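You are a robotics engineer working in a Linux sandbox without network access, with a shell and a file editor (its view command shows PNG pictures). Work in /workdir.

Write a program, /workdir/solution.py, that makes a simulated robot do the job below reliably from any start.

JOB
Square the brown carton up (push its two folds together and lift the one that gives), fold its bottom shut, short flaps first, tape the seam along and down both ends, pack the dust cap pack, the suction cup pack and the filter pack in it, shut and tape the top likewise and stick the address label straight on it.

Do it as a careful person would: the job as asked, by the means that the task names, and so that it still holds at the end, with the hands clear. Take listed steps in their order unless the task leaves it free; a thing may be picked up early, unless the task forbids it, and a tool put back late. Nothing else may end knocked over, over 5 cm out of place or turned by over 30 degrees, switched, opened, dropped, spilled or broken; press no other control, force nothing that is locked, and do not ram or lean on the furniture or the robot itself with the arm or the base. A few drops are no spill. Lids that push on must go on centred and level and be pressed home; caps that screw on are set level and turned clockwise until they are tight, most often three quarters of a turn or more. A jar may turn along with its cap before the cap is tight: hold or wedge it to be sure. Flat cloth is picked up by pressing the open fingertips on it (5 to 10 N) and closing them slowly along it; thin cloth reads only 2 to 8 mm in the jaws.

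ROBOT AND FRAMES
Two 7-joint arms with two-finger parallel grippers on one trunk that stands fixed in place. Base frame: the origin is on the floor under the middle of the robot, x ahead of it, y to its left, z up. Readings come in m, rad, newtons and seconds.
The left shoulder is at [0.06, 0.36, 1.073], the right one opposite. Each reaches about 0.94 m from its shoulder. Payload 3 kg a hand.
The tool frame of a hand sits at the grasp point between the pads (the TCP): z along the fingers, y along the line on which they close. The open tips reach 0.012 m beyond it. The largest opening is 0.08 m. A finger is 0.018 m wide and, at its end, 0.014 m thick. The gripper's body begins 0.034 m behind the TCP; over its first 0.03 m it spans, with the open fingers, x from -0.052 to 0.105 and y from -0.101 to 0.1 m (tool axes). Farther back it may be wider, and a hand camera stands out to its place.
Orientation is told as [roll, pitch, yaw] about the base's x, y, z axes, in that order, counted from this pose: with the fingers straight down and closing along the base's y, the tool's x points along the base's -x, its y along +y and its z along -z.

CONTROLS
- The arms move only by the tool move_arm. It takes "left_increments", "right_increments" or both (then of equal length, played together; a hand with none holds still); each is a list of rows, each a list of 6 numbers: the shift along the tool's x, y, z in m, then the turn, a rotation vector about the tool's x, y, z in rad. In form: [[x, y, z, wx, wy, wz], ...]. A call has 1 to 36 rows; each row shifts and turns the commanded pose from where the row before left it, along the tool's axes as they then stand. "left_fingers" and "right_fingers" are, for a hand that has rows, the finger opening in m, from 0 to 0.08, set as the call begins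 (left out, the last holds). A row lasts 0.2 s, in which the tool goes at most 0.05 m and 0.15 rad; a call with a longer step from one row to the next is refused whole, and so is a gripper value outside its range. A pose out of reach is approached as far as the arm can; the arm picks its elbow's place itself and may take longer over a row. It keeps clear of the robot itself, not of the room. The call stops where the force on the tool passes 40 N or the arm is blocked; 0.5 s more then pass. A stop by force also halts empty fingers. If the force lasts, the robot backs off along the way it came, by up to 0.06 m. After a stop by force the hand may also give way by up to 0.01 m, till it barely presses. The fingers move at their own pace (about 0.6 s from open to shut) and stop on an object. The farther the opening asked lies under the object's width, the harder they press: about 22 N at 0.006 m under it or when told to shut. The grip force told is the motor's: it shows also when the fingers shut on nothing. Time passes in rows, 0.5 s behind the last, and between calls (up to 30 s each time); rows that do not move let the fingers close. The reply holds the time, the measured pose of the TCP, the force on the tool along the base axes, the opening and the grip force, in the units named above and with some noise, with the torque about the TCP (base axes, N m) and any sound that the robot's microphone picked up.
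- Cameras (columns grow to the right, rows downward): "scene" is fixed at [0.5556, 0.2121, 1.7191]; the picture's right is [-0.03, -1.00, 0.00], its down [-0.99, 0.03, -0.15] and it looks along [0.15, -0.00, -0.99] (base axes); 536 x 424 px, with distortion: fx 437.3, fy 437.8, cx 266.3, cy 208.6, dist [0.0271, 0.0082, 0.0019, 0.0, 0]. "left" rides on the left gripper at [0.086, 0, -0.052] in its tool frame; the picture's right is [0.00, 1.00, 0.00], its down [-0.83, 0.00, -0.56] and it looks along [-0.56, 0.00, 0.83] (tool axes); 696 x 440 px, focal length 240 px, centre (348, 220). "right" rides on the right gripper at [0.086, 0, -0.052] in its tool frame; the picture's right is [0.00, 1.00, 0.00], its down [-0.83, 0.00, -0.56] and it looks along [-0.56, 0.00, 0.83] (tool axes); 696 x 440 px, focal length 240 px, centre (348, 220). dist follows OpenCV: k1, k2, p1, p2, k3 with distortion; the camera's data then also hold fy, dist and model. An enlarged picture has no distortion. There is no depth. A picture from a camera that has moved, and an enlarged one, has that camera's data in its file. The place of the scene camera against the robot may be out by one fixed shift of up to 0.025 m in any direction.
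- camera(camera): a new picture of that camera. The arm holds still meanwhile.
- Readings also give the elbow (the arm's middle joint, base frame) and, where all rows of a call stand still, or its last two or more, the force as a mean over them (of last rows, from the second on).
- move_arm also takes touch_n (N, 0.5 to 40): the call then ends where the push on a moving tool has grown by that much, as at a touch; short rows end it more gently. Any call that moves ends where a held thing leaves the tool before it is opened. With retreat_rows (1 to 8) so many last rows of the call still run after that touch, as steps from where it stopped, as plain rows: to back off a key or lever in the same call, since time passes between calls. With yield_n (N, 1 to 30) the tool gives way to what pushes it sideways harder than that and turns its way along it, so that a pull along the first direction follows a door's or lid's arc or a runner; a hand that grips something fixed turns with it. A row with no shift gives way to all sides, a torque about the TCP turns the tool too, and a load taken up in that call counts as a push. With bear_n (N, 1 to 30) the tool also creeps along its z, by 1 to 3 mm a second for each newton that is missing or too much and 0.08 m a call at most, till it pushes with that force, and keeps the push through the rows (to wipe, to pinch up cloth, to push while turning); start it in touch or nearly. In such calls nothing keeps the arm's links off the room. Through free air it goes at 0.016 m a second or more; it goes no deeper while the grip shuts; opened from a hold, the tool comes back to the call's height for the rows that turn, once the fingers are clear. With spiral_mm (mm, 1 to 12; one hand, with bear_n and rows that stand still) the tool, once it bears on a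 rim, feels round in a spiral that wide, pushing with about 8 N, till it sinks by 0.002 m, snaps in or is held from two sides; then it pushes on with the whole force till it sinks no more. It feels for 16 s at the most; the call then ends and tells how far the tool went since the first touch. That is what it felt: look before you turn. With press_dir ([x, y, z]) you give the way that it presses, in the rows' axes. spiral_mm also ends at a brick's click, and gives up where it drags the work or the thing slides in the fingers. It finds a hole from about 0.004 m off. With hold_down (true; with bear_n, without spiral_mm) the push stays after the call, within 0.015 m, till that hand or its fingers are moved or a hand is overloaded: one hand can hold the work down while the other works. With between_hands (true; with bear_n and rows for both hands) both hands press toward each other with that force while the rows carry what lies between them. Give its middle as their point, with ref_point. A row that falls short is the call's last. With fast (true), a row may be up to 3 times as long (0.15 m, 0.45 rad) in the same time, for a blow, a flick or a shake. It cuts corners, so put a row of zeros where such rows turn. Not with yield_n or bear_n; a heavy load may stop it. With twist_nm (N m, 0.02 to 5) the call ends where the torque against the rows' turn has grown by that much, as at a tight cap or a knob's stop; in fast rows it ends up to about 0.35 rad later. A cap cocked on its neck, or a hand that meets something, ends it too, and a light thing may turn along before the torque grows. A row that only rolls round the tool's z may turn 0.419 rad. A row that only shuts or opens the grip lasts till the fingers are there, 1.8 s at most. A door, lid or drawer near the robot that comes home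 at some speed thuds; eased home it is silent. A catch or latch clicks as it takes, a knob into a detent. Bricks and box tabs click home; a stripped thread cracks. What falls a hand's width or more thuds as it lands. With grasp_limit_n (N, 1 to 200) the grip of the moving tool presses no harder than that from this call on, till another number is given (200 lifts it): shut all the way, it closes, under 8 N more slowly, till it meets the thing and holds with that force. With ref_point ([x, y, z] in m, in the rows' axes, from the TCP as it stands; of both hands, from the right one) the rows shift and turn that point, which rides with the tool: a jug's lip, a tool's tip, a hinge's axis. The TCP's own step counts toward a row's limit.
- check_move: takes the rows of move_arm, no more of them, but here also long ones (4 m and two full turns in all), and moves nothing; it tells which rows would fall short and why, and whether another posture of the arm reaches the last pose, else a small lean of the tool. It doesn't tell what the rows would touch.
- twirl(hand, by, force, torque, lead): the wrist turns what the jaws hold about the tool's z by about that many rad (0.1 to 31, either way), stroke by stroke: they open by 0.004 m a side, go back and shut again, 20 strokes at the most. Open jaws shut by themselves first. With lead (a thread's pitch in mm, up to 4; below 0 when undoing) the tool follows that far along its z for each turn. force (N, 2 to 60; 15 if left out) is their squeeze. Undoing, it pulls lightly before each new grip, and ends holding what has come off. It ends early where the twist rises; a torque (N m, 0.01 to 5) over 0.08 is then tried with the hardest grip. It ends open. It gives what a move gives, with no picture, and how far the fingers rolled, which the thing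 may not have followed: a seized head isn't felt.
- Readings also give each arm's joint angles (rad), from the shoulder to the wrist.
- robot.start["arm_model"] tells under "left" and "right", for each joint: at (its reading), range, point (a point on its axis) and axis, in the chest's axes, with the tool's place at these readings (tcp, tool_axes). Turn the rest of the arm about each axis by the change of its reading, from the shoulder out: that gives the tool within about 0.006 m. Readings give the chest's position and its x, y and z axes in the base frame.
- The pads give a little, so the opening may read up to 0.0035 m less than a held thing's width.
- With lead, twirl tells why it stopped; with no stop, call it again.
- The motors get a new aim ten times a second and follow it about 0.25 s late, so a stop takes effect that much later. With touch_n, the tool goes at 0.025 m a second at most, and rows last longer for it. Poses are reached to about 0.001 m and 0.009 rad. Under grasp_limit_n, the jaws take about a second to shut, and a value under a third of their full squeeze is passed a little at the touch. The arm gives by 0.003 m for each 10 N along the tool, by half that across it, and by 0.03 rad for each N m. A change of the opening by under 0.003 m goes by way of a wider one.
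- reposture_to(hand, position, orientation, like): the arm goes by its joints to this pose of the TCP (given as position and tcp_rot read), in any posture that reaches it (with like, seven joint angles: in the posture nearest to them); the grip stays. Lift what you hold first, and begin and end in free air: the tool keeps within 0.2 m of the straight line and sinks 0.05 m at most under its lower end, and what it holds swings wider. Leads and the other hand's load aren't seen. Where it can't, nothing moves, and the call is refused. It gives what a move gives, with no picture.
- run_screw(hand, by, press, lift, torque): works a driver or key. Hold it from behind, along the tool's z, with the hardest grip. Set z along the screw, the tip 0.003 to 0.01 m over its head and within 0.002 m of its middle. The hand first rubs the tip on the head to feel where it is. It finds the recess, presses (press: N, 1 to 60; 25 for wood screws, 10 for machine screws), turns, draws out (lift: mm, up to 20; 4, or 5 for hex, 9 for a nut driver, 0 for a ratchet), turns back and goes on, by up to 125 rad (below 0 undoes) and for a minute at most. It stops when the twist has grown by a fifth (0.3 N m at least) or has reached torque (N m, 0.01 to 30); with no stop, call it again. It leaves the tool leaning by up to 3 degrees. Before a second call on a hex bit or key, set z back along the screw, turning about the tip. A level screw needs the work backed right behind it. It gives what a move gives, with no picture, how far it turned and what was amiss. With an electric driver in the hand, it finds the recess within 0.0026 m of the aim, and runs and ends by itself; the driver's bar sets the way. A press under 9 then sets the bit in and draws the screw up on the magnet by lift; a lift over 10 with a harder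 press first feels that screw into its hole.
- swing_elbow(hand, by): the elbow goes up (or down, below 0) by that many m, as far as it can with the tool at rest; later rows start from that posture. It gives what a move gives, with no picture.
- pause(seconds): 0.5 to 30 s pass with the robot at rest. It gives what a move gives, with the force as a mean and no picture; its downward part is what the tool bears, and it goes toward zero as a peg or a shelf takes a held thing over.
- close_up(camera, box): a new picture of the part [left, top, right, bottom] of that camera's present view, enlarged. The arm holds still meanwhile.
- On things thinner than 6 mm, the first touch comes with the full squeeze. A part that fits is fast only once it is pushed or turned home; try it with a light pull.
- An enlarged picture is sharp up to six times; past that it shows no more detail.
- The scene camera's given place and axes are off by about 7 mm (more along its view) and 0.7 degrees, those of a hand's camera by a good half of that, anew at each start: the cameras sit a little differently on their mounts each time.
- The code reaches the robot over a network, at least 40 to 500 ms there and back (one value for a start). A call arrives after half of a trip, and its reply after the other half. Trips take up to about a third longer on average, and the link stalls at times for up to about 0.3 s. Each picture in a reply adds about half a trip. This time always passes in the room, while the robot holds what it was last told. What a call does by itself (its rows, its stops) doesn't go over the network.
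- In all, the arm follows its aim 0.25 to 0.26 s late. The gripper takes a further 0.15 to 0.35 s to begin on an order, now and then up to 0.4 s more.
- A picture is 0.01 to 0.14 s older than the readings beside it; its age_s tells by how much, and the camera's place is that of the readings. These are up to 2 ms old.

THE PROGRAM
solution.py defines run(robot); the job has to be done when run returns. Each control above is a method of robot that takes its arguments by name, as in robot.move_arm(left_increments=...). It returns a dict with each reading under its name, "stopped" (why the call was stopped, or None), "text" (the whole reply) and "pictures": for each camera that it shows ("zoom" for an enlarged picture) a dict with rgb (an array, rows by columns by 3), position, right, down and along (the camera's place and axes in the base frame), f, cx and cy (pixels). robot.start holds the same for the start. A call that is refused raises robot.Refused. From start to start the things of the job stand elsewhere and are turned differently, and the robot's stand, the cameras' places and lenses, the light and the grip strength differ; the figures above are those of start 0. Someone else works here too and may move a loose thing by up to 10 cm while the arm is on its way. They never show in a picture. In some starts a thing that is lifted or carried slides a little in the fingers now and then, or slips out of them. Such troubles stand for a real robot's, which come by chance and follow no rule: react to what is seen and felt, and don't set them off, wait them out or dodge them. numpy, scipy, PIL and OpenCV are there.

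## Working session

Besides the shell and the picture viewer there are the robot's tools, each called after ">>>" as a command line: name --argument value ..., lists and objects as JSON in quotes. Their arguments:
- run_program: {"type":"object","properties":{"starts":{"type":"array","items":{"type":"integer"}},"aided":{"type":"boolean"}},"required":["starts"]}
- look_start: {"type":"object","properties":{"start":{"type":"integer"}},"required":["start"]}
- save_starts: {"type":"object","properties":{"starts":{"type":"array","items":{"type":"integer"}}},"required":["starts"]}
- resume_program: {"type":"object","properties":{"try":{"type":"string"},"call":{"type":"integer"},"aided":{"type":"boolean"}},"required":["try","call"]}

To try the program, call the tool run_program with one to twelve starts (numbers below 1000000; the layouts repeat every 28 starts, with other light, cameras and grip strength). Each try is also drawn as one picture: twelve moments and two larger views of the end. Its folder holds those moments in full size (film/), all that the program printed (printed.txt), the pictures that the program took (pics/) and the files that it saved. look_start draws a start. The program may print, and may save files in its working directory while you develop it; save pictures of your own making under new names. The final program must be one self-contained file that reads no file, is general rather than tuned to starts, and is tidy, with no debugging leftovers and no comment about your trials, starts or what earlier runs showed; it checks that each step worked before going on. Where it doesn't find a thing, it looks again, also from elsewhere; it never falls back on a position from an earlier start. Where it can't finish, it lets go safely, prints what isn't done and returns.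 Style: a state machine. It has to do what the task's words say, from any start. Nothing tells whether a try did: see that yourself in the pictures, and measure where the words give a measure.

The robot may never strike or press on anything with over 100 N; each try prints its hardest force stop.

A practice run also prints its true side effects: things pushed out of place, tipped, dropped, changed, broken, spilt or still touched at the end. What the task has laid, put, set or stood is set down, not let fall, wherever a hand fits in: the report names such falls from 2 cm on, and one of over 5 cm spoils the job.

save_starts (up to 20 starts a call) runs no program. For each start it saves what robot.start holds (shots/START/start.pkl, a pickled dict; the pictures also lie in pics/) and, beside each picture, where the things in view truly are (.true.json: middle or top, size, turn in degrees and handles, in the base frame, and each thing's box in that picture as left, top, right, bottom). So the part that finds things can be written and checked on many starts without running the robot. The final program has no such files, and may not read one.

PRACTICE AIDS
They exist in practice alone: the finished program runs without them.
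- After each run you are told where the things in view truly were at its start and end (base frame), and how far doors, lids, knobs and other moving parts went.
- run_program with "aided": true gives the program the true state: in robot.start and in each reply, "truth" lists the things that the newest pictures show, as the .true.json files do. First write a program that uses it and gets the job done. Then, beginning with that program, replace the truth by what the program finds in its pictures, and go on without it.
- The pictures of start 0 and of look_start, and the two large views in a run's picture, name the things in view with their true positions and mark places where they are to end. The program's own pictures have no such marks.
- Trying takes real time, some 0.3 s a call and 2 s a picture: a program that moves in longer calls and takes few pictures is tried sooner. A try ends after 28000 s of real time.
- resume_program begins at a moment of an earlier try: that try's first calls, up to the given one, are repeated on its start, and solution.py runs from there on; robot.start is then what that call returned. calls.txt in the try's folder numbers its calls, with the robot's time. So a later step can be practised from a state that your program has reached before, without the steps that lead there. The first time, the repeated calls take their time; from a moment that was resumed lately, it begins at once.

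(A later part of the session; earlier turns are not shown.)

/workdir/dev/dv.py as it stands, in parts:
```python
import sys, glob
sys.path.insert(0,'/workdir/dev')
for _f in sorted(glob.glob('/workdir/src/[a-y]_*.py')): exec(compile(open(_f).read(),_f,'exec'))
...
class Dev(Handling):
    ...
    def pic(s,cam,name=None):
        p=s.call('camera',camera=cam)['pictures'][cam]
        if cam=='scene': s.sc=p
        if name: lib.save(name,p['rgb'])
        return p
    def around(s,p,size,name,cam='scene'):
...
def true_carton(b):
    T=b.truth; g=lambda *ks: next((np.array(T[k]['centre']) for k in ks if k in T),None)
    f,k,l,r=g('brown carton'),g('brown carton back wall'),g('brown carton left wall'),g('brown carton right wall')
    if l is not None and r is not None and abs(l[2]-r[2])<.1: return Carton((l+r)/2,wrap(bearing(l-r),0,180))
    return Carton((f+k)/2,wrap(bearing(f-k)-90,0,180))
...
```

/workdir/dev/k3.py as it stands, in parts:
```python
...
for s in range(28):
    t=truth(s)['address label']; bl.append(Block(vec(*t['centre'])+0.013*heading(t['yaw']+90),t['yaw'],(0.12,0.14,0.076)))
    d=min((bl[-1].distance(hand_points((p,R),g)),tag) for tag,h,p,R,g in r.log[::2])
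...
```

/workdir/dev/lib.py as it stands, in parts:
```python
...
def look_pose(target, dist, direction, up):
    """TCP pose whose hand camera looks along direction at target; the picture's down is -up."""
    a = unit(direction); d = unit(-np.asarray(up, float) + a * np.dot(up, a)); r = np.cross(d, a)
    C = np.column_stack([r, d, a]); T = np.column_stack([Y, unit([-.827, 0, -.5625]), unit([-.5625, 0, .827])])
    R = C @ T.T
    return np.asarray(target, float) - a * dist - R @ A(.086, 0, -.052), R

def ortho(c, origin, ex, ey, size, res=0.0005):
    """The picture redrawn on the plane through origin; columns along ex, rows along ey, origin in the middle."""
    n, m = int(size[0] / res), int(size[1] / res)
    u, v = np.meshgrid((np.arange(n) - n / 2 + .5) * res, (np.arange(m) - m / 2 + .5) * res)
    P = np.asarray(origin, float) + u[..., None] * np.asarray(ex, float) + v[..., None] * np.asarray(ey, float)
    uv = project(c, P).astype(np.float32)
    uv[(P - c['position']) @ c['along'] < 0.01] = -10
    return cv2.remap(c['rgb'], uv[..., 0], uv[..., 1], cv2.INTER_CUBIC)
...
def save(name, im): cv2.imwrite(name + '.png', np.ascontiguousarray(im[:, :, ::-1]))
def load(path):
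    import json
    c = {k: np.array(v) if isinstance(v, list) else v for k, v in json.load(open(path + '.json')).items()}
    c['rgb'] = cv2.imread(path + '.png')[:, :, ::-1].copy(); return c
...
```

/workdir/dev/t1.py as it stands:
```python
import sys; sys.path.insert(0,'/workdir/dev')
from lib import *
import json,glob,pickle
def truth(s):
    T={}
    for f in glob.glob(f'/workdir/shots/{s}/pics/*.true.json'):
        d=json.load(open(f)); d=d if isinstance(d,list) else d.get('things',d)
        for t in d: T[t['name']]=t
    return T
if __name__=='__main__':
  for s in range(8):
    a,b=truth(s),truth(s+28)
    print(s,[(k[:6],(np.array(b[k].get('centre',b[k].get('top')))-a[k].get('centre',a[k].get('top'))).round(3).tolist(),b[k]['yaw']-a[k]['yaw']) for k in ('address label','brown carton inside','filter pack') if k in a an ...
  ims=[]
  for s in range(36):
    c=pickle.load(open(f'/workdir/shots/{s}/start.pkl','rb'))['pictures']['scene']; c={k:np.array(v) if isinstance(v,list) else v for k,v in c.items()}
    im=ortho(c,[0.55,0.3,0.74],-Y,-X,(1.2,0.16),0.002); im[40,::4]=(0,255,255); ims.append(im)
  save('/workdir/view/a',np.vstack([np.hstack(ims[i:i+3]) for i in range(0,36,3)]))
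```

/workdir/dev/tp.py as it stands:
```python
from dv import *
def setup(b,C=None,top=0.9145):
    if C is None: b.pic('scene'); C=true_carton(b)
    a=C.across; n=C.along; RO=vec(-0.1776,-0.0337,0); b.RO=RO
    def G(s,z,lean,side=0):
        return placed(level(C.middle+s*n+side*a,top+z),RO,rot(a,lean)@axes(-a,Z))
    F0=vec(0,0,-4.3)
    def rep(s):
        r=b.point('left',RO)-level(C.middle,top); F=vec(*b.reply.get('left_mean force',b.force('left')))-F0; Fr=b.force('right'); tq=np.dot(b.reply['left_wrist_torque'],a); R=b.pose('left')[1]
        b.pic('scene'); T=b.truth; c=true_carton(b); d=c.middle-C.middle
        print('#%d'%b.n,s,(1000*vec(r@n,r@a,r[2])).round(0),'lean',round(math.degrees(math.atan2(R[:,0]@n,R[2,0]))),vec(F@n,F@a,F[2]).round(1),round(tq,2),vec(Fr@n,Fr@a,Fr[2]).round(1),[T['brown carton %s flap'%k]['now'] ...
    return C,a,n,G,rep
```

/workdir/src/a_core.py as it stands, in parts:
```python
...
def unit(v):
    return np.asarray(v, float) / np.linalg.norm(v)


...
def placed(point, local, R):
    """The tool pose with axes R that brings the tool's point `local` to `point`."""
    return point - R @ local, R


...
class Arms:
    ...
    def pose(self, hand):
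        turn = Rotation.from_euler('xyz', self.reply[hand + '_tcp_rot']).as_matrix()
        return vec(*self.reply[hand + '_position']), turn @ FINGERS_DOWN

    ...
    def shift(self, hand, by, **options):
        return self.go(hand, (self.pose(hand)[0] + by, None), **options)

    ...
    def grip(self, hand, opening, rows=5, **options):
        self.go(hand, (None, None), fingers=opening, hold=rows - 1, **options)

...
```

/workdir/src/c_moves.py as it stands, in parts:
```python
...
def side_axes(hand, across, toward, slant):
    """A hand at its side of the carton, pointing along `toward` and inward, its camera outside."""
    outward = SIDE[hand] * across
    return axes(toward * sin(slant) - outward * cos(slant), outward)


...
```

View /workdir/view/a.png

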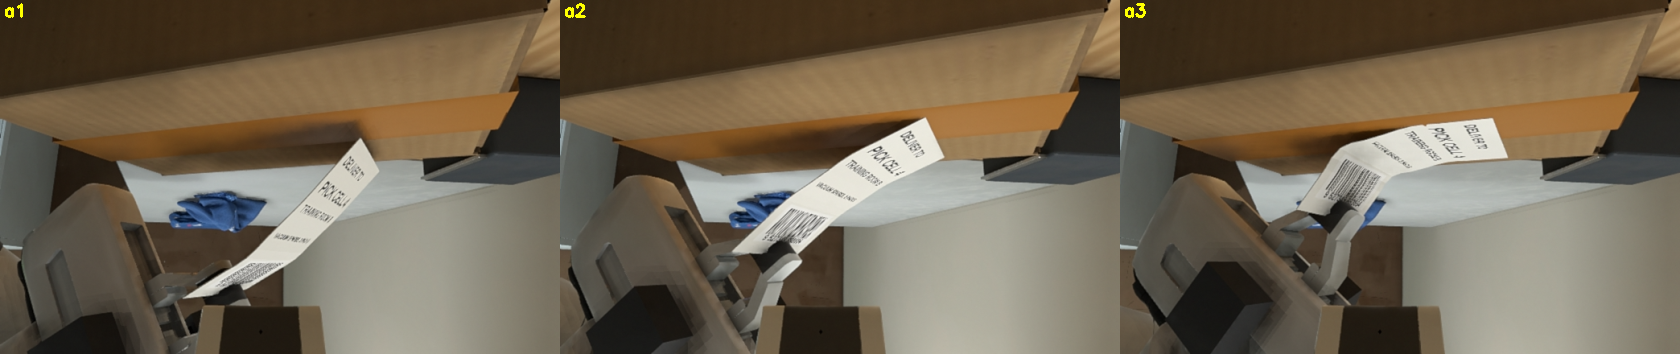

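```bash
cd /workdir; cat > solution.py <<'EOF'
import sys; sys.path.insert(0,'/workdir/dev')
from tp import *
@dev
def run(b):
    b.loud=True
    b.pic('scene'); C=true_carton(b); n=C.along; a=C.across
    top=0.0505; side=-0.028
    def rep(t,name=None,cam='left'):
        b.rep(t,HANDS); b.around(C.at(0,side,top+0.01),0.2,name,cam); g=b.truth['address label']; d=vec(*g['centre'])-C.at(up=top); print(vec(d@n,d@a,d[2]),g['yaw'],g['tilt'],g['foot_top_z'],b.gap('right'))
    def press(s,t,up): return placed(C.at(s,t,top+up),LOWER_EDGE,side_axes('left',rot(Z,-20)@a,-Z,48))
    b.grip('right',0.012,3); rep('open','a1')
    z=b.pose('right')[1][:,2]; b.shift('right',-0.025*z,step=0.003); rep('back','a2')
    b.shift('right',-0.1*n+0.05*Z-0.1*a); rep('away','a3')
    b.go('right',lib.look_pose(C.at(0,side,top),0.2,unit(a-0.35*Z+0.3*n),Z)); rep('look','a4','right')
    b.shift('left',0.02*Z,step=0.005); rep('off','a5','right')
    b.shift('left',0.002*Z-0.02*Z,step=0.005); b.shift('left',0*Z,hold=5,bear_n=6,press=-Z)
    b.shift('left',-0.08*n,step=0.005,bear_n=6,press=-Z); rep('rubbed','a6','right')
    b.shift('left',0.02*Z,step=0.005); b.shift('left',0.08*Z+0.12*a); rep('off','a7','right'); b.around(C.at(0,side,top),0.2,'a8')
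EOF
```

```text
(no output)
```

>>> resume_program --try "069_start10" --call 397 --aided true

```text
start 10: the program ran to its end; ended at 909 s after 10 calls; force stops 0; side effects: spares carton front top is still touched; picture: runs/070_start10/film.png
truly, at the start (base frame, m): dust cap pack middle [0.645, 0.002, 0.76], turned -34.0 degrees; brown carton inside top [0.602, 0.356, 0.818], turned -89.0 degrees; suction cup pack middle [0.82, -0.082, 0.758], turned 80.0 degrees; filter pack middle [0.662, -0.128, 0.756], turned 153.0 degrees; address label middle [0.866, 0.04, 0.815], turned -85.0 degrees; brown carton left bottom flap middle [0.561, 0.391, 0.748], turned to 0.0 degrees (shut 90.0, open 0.0); brown carton left wall middle [0.644, 0.392, 0.748], turned to 2.0 degrees (shut 90.0, open 0.0); brown carton front bottom flap middle [0.558, 0.356, 0.742], turned to 0.0 degrees (shut 90.0, open 0.0); brown carton left top flap middle [0.726, 0.393, 0.748], turned to 0.0 degrees (shut 90.0, open 0.0); brown carton front top flap middle [0.73, 0.358, 0.742], turned to 0.0 degrees (shut 90.0, open 0.0); brown carton back bottom flap middle [0.56, 0.206, 0.751], turned to 0.0 degrees (shut 90.0, open 0.0); brown carton back wall middle [0.646, 0.207, 0.751], turned to 178.0 degrees (shut 90.0, open 0.0); brown carton right bottom flap middle [0.564, 0.171, 0.744], turned to -0.0 degrees (shut 90.0, open 0.0); brown carton right wall middle [0.647, 0.172, 0.744], turned to 2.0 degrees (shut 90.0, open 0.0); brown carton back top flap middle [0.732, 0.208, 0.751], turned to 0.0 degrees (shut 90.0, open 0.0); brown carton right top flap middle [0.729, 0.173, 0.744], turned to -0.0 degrees (shut 90.0, open 0.0)
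truly, at the end (base frame, m): brown carton middle [0.578, 0.239, 0.79], turned 34.0 degrees; dust cap pack middle [0.675, 0.211, 0.767], turned 128.0 degrees; brown carton inside top [0.621, 0.175, 0.748], turned 34.0 degrees; suction cup pack middle [0.613, 0.174, 0.762], turned 124.0 degrees; filter pack middle [0.616, 0.173, 0.796], turned -56.0 degrees; address label middle [0.637, 0.152, 0.84], turned -56.0 degrees; brown carton back top flap middle [0.642, 0.143, 0.838], turned to 90.0 degrees (shut 90.0, open 0.0); brown carton right top flap middle [0.682, 0.216, 0.834], turned to 89.8 degrees (shut 90.0, open 0.0); brown carton front top flap middle [0.6, 0.207, 0.838], turned to 90.1 degrees (shut 90.0, open 0.0); brown carton back wall middle [0.664, 0.111, 0.79], turned to 89.9 degrees (shut 90.0, open 0.0); brown carton right wall middle [0.714, 0.237, 0.79], turned to 90.1 degrees (shut 90.0, open 0.0); brown carton left top flap middle [0.56, 0.134, 0.834], turned to 89.8 degrees (shut 90.0, open 0.0); brown carton right bottom flap middle [0.682, 0.216, 0.746], turned to 89.7 degrees (shut 90.0, open 0.0); brown carton back bottom flap middle [0.642, 0.143, 0.742], turned to 89.9 degrees (shut 90.0, open 0.0); brown carton left bottom flap middle [0.56, 0.134, 0.746], turned to 89.7 degrees (shut 90.0, open 0.0); brown carton left wall middle [0.528, 0.112, 0.79], turned to 90.1 degrees (shut 90.0, open 0.0)
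truly, parts that move: brown carton left bottom flap turns from 90 (shut) to 0 (open) degrees: 0 at the start, 0 to 89.7 on the way, 89.7 at the end; brown carton left wall turns from 90 (shut) to 0 (open) degrees: 2 at the start, 2 to 90.1 on the way, 90.1 at the end; brown carton front bottom flap turns from 90 (shut) to 0 (open) degrees: 0 at the start, 0 to 0 on the way, 0 at the end; brown carton left top flap turns from 90 (shut) to 0 (open) degrees: 0 at the start, 0 to 89.9 on the way, 89.8 at the end; brown carton front top flap turns from 90 (shut) to 0 (open) degrees: 0 at the start, 0 to 90.2 on the way, 90.1 at the end; brown carton back bottom flap turns from 90 (shut) to 0 (open) degrees: 0 at the start, 0 to 90 on the way, 89.9 at the end; brown carton back wall turns from 90 (shut) to 0 (open) degrees: 178 at the start, 89.9 to 178 on the way, 89.9 at the end; brown carton right bottom flap turns from 90 (shut) to 0 (open) degrees: -0 at the start, -0 to 89.7 on the way, 89.7 at the end
#2 open L[0.6623 0.1749 0.8641] F[-1.8 -1.7  8.6] R[0.6024 0.1279 0.8785] F[ 0.  -0.5  0.5]
[ 0.0066 -0.0279  0.0165] -56.0 14 [0.84, 0.875] 0.0123
#4 back L[0.6623 0.175  0.8641] F[-1.1 -1.9  8.1] R[0.5891 0.1179 0.8978] F[-0.7 -0.2 -1.1]
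[ 0.0007 -0.0276 -0.0005] -56.0 0 [0.84, 0.841] 0.0123
#6 away L[0.6622 0.175  0.864 ] F[ 0.4 -1.8  9.1] R[ 0.5636 -0.0193  0.9472] F[-0.5 -1.   0.3]
[ 0.0007 -0.0276 -0.0005] -56.0 0 [0.84, 0.841] 0.0123
TROUBLE stopped in row 1 (right hand): the arm was blocked; the commanded pose is now the measured one []
#9 at L[0.6624 0.1748 0.8642] F[-1.   0.5  0.6] T[0.17, 0.08, 0.11] g0.0 R[0.6691 0.0383 0.8405] F[0.5 0.8 0.8] T[-0.03, 0.02, 0.02] g0.0123
#9  bbf=89.9 btf=90.1 ftf=90.1 lbf=89.7 ltf=89.8 lw=90.1 rbf=89.7 rtf=89.8 b[0.578, 0.239, 0.79] b[0.664, 0.111, 0.79] l[0.528, 0.112, 0.79] r[0.714, 0.237, 0.79] 34.0 90
calls 10
```

```bash
cd /workdir; ls shots/0 shots/0/pics; python3 - <<'EOF'
import sys; sys.path.insert(0,'dev')
from t1 import *
ims=[]
for s in range(0,36):
    c=pickle.load(open(f'/workdir/shots/{s}/start.pkl','rb'))['pictures']['scene']; c={k:np.array(v) if isinstance(v,list) else v for k,v in c.items()}
    im=ortho(c,[0.76,0.26,0.75],-Y,-X,(1.04,0.56),0.0036); cv2.putText(im,str(s),(3,14),0,.5,(255,255,0),2); ims.append(im)
save('/workdir/view/a',np.vstack([np.hstack(ims[i:i+6]) for i in range(0,36,6)]))
EOF
```

```text
shots/0:
pics
start.pkl

shots/0/pics:
000_left.json
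000_left.png
000_left.true.json
000_right.json
000_right.png
000_right.true.json
000_scene.json
000_scene.png
000_scene.true.json
```

View /workdir/view/a.png

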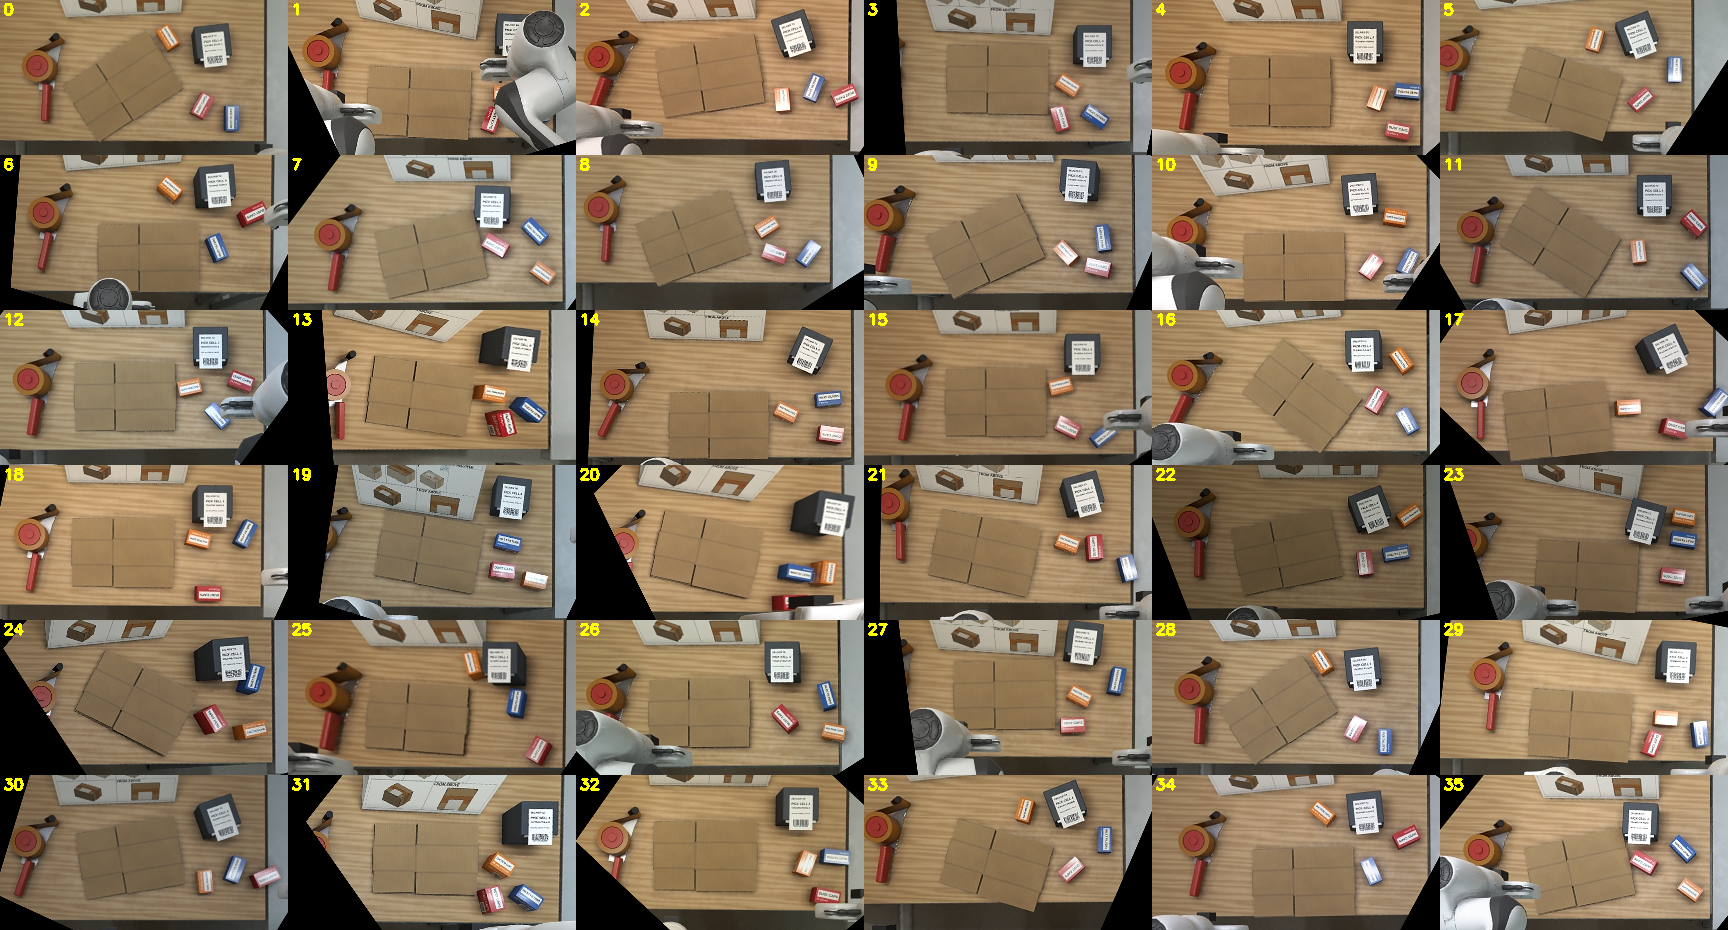

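```bash
cd /workdir; for r in runs/01[6-9]* runs/02[0-4]*; do if grep -q "to %d" $r/solution.py; then echo == $r; grep -v "^#\|^{" $r/printed.txt | tail -14 | cut -c1-170; fi; done 2>/dev/null | tail -48
```

```text
to 87 [0.6482 0.2396 0.9483] [ 0.2  0.2 -0.7] [ 0.2  0.1 -0.5] 32.6 [0.649, 0.063, 0.783]
off [0.6494 0.2404 0.968 ] [-0.6 -0.2  0.7] [ 0.3 -0.6  0.3] 32.6 [0.649, 0.063, 0.783]
None
calls 43
== runs/020_start10
0 [0.6453 0.4583 0.7442] [0.2 3.9 1.5] [-1.5 -5.   1.1] 2.0 [0.647, 0.164, 0.744]
[0.6547 0.0738 0.7637]
away [0.6496 0.2662 0.9626] [-1.6  2.1  7.7] [0.7 0.3 0.7] 83.7 [0.648, 0.168, 0.742]
to 95 [0.6499 0.2189 0.9633] [0.8 0.6 6.9] [-0.5  0.2  0.4] 96.2 [0.648, 0.167, 0.742]
to 107 [0.6506 0.1734 0.9541] [-0.9 -1.8  6.2] [-0.3  0.1  0. ] 108.2 [0.648, 0.168, 0.742]
to 116 [0.6514 0.1405 0.9403] [-0.9 -1.7  5.5] [ 0.  -0.6 -0.2] 117.8 [0.648, 0.168, 0.742]
to 123 [0.6519 0.1182 0.9246] [ 0.7 -2.7  4.7] [-0.5  1.1  0.4] 125.7 [0.648, 0.171, 0.742]
to 112 [0.6506 0.1591 0.9397] [-0.1 -2.7  6.1] [-0.4  0.9 -0.4] 118.0 [0.646, 0.185, 0.742]
to 100 [0.6494 0.2027 0.9557] [ 0.3 -1.9  6. ] [-0.4  1.1 -0.3] 106.7 [0.646, 0.188, 0.742]
to 90 [0.6484 0.2418 0.9637] [-2.1 -1.2  6.7] [ 0.1 -0.5 -0.2] 96.3 [0.646, 0.188, 0.743]
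off [0.6478 0.2425 0.9799] [ 0.5 -1.1  1. ] [-1.1 -0.1  0.7] 62.5 [0.648, 0.186, 0.742]
None
calls 41
== runs/021_start10
hold [0.6519 0.121  0.9222] [ 0.4 -2.   2.5] 127.0 [0.647, 0.178, 0.742]
hold [0.6519 0.121  0.9222] [ 0.5 -1.9  2.2] 127.0 [0.647, 0.178, 0.742]
hold [0.6519 0.121  0.9221] [ 0.2 -1.5  3.9] 127.0 [0.647, 0.178, 0.742]
to 115 [0.6506 0.1621 0.9435] [-1.1 -1.3  3.8] 115.8 [0.647, 0.181, 0.742]
to 105 [0.6503 0.1985 0.9568] [-1.9 -0.4  2.5] 105.8 [0.647, 0.181, 0.742]
to 95 [0.6497 0.2371 0.964 ] [-1.3 -1.   3.1] 95.5 [0.647, 0.181, 0.742]
to 88 [0.6493 0.2635 0.9645] [-0.9  0.4  3.7] 88.6 [0.647, 0.181, 0.742]
off [0.6498 0.2636 0.9656] [-0.5 -0.5 -0.5] 88.0 [0.647, 0.181, 0.742]
off [0.649  0.263  0.9692] [0.3 0.  0.9] 76.2 [0.647, 0.181, 0.742]
off [0.6487 0.2619 0.9728] [0.2 0.5 0.1] 76.1 [0.647, 0.181, 0.742]
off [0.6488 0.2622 0.9751] [0.2 0.5 0. ] 76.1 [0.647, 0.181, 0.742]
free [0.6476 0.2637 1.0251] [-0.4 -0.1 -0.1] 76.1 [0.647, 0.181, 0.742]
later [0.6476 0.2637 1.0251] [-0.5 -0.5  0.4] 76.1 [0.647, 0.181, 0.742]
calls 20
== runs/022_start10
to 90 [0.6477 0.2566 0.962 ] [-0.2 -0.6  3. ] 94.9 [0.646, 0.19, 0.742]
free [0.6476 0.2533 1.025 ] [ 0.3 -0.7 -0.6] 93.2 [0.646, 0.19, 0.742]
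Traceback (most recent call last):
  File "/workdir/dev/dv.py", line 34, in run
    try: f(b)
         ~^^^
  File "solution.py", line 19, in run
    n=heading(T['brown carton inside']['yaw']+90); a=np.cross(Z,n)
              ~^^^^^^^^^^^^^^^^^^^^^^^
KeyError: 'brown carton inside'
```

```bash
cd /workdir; ls; ls src dev; wc -l src/* dev/*.py; cat src/a_core.py
```

```text
dev
last.sh
pics
runs
shots
solution.py
src
start0
view
dev:
__pycache__
dry.py
dv.py
k1.py
k2.py
k3.py
kin.py
lay.py
lib.py
long1.py
long2.py
mont.py
scan1.py
short1.py
sq1.py
sq2.py
sq3.py
stand1.py
t1.py
t2.py
tape1.py
tape2.py
tape3.py
tp.py

src:
a_core.py
c_moves.py
d_things.py
  233 src/a_core.py
  221 src/c_moves.py
   51 src/d_things.py
   35 dev/dry.py
   68 dev/dv.py
   14 dev/k1.py
   13 dev/k2.py
   14 dev/k3.py
   55 dev/kin.py
   19 dev/lay.py
  177 dev/lib.py
   24 dev/long1.py
   29 dev/long2.py
   14 dev/mont.py
   15 dev/scan1.py
   24 dev/short1.py
   33 dev/sq1.py
   34 dev/sq2.py
   29 dev/sq3.py
   27 dev/stand1.py
   18 dev/t1.py
   25 dev/t2.py
   25 dev/tape1.py
   29 dev/tape2.py
   29 dev/tape3.py
   12 dev/tp.py
 1267 total
import math
import re

import cv2
import numpy as np
from scipy.optimize import least_squares
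from scipy.spatial.transform import Rotation

X, Y, Z = np.eye(3)
HANDS = ('left', 'right')
SIDE = {'left': 1, 'right': -1}
SHOULDER = {'left': np.array([0.06, 0.36, 1.073]), 'right': np.array([0.06, -0.36, 1.073])}
FINGERS_DOWN = np.diag([-1.0, 1.0, -1.0])
TABLE = 0.74


# ---------------------------------------------------------------- geometry

def vec(*values):
    return np.array(values, float)


def unit(v):
    return np.asarray(v, float) / np.linalg.norm(v)


def sin(degrees):
    return math.sin(math.radians(degrees))


def cos(degrees):
    return math.cos(math.radians(degrees))


def rot(axis, degrees):
    return Rotation.from_rotvec(unit(axis) * math.radians(degrees)).as_matrix()


def heading(degrees):
    return vec(cos(degrees), sin(degrees), 0)


def bearing(v):
    return math.degrees(math.atan2(v[1], v[0]))


def wrap(angle, middle=0.0, period=360.0):
    return (angle - middle + period / 2) % period - period / 2 + middle


def level(p, z):
    return vec(p[0], p[1], z)


def down(yaw=0.0):
    return rot(Z, yaw) @ FINGERS_DOWN


def axes(z, x):
    """The tool's axes with its z along z and its x as near to x as can be."""
    z = unit(z)
    x = unit(x - z * np.dot(x, z))
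    return np.column_stack([x, np.cross(z, x), z])


def placed(point, local, R):
    """The tool pose with axes R that brings the tool's point `local` to `point`."""
    return point - R @ local, R


def tilt_and_yaw(hand, R):
    """Splits a tool orientation into a tilt and a yaw within the range of that hand's wrist."""
    axis = np.cross(-Z, R[:, 2])
    size = np.linalg.norm(axis)
    tilt = axis / size * math.atan2(size, -R[2, 2]) if size > 1e-9 else np.zeros(3)
    upright = Rotation.from_rotvec(-tilt).as_matrix() @ R
    return np.r_[tilt, math.radians(wrap(bearing(-upright[:, 0]), -50 if hand == 'left' else 70))]


def from_tilt_and_yaw(w):
    return Rotation.from_rotvec(w[:3]).as_matrix() @ down(math.degrees(w[3]))


class Block:
    """A box that stands on the table; its size is length (along its yaw), width and height."""

    def __init__(self, middle, yaw, size):
        self.middle, self.yaw, self.size = level(middle, TABLE + size[2] / 2), yaw, np.array(size, float)
        self.along = heading(yaw)
        self.across = np.cross(Z, self.along)

    def at(self, along=0.0, across=0.0, up=0.0):
        return self.middle + along * self.along + across * self.across + up * Z

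    def outline(self):
        steps = (-0.5, -0.25, 0, 0.25, 0.5)
        return np.array([self.at(a * self.size[0], b * self.size[1]) for a in steps for b in steps if 0.5 in (abs(a), abs(b))])

    def distance(self, points):
        """From the nearest of the points to the box; below zero inside."""
        local = (points - self.middle) @ rot(Z, self.yaw)
        beyond = np.c_[abs(local[:, :2]), local[:, 2]] - self.size / 2
        return float((np.linalg.norm(np.maximum(beyond, 0), axis=1) + np.minimum(beyond.max(axis=1), 0)).min())


# ---------------------------------------------------------------- the arms

BODY = np.array([(side * x, y, z) for side in (-1, 1) for x, z in ((0.021, -0.034), (0.031, -0.075), (0.03, -0.108))
                 for y in np.linspace(-0.102, 0.102, 13)]
                + [(x, y, z) for y in (-0.018, 0, 0.018)
                   for x, z in ((-0.054, -0.045), (-0.054, -0.085), (0.076, -0.062), (0.095, -0.049), (0.11, -0.069))]
                + [(0.046 * cos(a), 0.046 * sin(a), z) for a in range(0, 360, 30) for z in (-0.11, -0.16)])


def hand_points(pose, opening):
    """Points on the outside of a hand at this pose."""
    fingers = [(x, side * (opening / 2 + y), z) for x in (-0.009, 0.009) for side in (-1, 1)
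               for y, z in ((0, 0.012), (0.0145, 0.012), (0.016, -0.01), (0.026, -0.022))]
    return pose[0] + np.vstack([BODY, fingers]) @ pose[1].T


def reach_left(hand, pose):
    """How much farther the arm could stretch at this pose; below zero also where the wrist cannot turn so far."""
    p, R = pose
    wrist = p - 0.2104 * R[:, 2] - SHOULDER[hand]
    depth = wrist @ R[:, 2]
    stretch = math.hypot(np.linalg.norm(wrist - depth * R[:, 2]) - 0.088, depth)
    yaw = math.degrees(tilt_and_yaw(hand, R)[3]) - bearing(wrist)
    return 0.715 - stretch if abs(yaw + 45 * SIDE[hand]) < 145 else -1.0


class Trouble(Exception):
    """A step did not go as planned."""


class Arms:
    """Moves the hands through poses (position, axes) given in the base frame."""

    def __init__(self, robot):
        self.robot = robot
        self.reply = robot.start
        self.heard = ''

    def call(self, name, **arguments):
        try:
            reply = getattr(self.robot, name)(**arguments)
        except self.robot.Refused as refusal:
            raise Trouble(f'{name} was refused: {refusal}')
        if 'left_position' in reply:
            self.reply = reply
        self.heard += ' '.join(re.findall(r'heard: (.*)', reply['text']))
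        return reply

    def pose(self, hand):
        turn = Rotation.from_euler('xyz', self.reply[hand + '_tcp_rot']).as_matrix()
        return vec(*self.reply[hand + '_position']), turn @ FINGERS_DOWN

    def point(self, hand, local):
        p, R = self.pose(hand)
        return p + R @ local

    def force(self, hand):
        return vec(*self.reply[hand + '_wrist_force'])

    def gap(self, hand):
        return self.reply[hand + '_finger_gap']

    def _rows(self, ways, step, turn):
        """Rows of equal number for all hands; None in a pose keeps that part of the pose before."""
        now = {hand: self.pose(hand) for hand in ways}
        rows = {hand: [] for hand in ways}
        for i in range(max(map(len, ways.values()))):
            legs, count = {}, 1
            for hand, way in ways.items():
                p0, R0 = now[hand]
                p1, R1 = way[i] if i < len(way) else (None, None)
                p1, R1 = p0 if p1 is None else p1, R0 if R1 is None else R1
                w0, w1 = tilt_and_yaw(hand, R0), tilt_and_yaw(hand, R1)
                if np.trace(R0.T @ R1) > 1:
                    w1[3] = wrap(w1[3], w0[3], 2 * math.pi)
                swing = np.linalg.norm(w1[:3] - w0[:3])
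                angle = math.hypot(swing, abs(w1[3] - w0[3]) + swing * min(1, np.linalg.norm(w0[:3] + w1[:3]) / 4))
                count = max(count, math.ceil(np.linalg.norm(p1 - p0) / step - 0.05), math.ceil(angle / turn - 0.05))
                legs[hand] = p0, p1, w0, w1
            for hand, (p0, p1, w0, w1) in legs.items():
                for k in range(1, count + 1):
                    p, R = p0 + (p1 - p0) * k / count, from_tilt_and_yaw(w0 + (w1 - w0) * k / count)
                    before, turned = now[hand]
                    rows[hand].append([*(turned.T @ (p - before)), *Rotation.from_matrix(turned.T @ R).as_rotvec()])
                    now[hand] = p, R
        return rows

    def move(self, ways, fingers=None, step=0.04, turn=0.13, hold=0, press=None, **options):
        """Plays the ways {hand: [pose, ...]} together; tells whether a touch ended them.

        `press` is the direction of bear_n in the base frame."""
        rows = self._rows(ways, step, turn)
        rows = {hand: np.array(r + [[0.0] * 6] * hold).tolist() for hand, r in rows.items()}
        first = next(iter(rows))
        for i in range(0, len(rows[first]), 36):
            arguments = {hand + '_increments': r[i:i + 36] for hand, r in rows.items()}
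            if fingers is not None and i == 0:
                arguments.update({hand + '_fingers': fingers[hand] if isinstance(fingers, dict) else fingers
                                  for hand in rows})
            if press is not None:
                arguments['press_dir'] = (self.pose(first)[1].T @ unit(press)).tolist()
            reply = self.call('move_arm', **arguments, **options)
            if reply['stopped']:
                if 'touch_n' in options and 'as was asked' in reply['stopped']:
                    return True
                raise Trouble(reply['stopped'])
            for metres, radians in re.findall(r'short by ([\d.]+) m and ([\d.]+) rad', reply['text']):
                if float(metres) > 0.006 or float(radians) > 0.04:
                    raise Trouble('a pose was out of reach')
        return False

    def go(self, hand, *way, **options):
        return self.move({hand: list(way)}, **options)

    def shift(self, hand, by, **options):
        return self.go(hand, (self.pose(hand)[0] + by, None), **options)

    def shift_both(self, by, **options):
        return self.move({hand: [(self.pose(hand)[0] + by(hand), None)] for hand in HANDS}, **options)

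    def grip(self, hand, opening, rows=5, **options):
        self.go(hand, (None, None), fingers=opening, hold=rows - 1, **options)

    def reposture(self, hand, pose, like):
        turn = Rotation.from_matrix(pose[1] @ FINGERS_DOWN).as_euler('xyz')
        reply = self.call('reposture_to', hand=hand, position=pose[0].tolist(), orientation=turn.tolist(), like=list(like))
        if reply['stopped']:
            raise Trouble(reply['stopped'])
```

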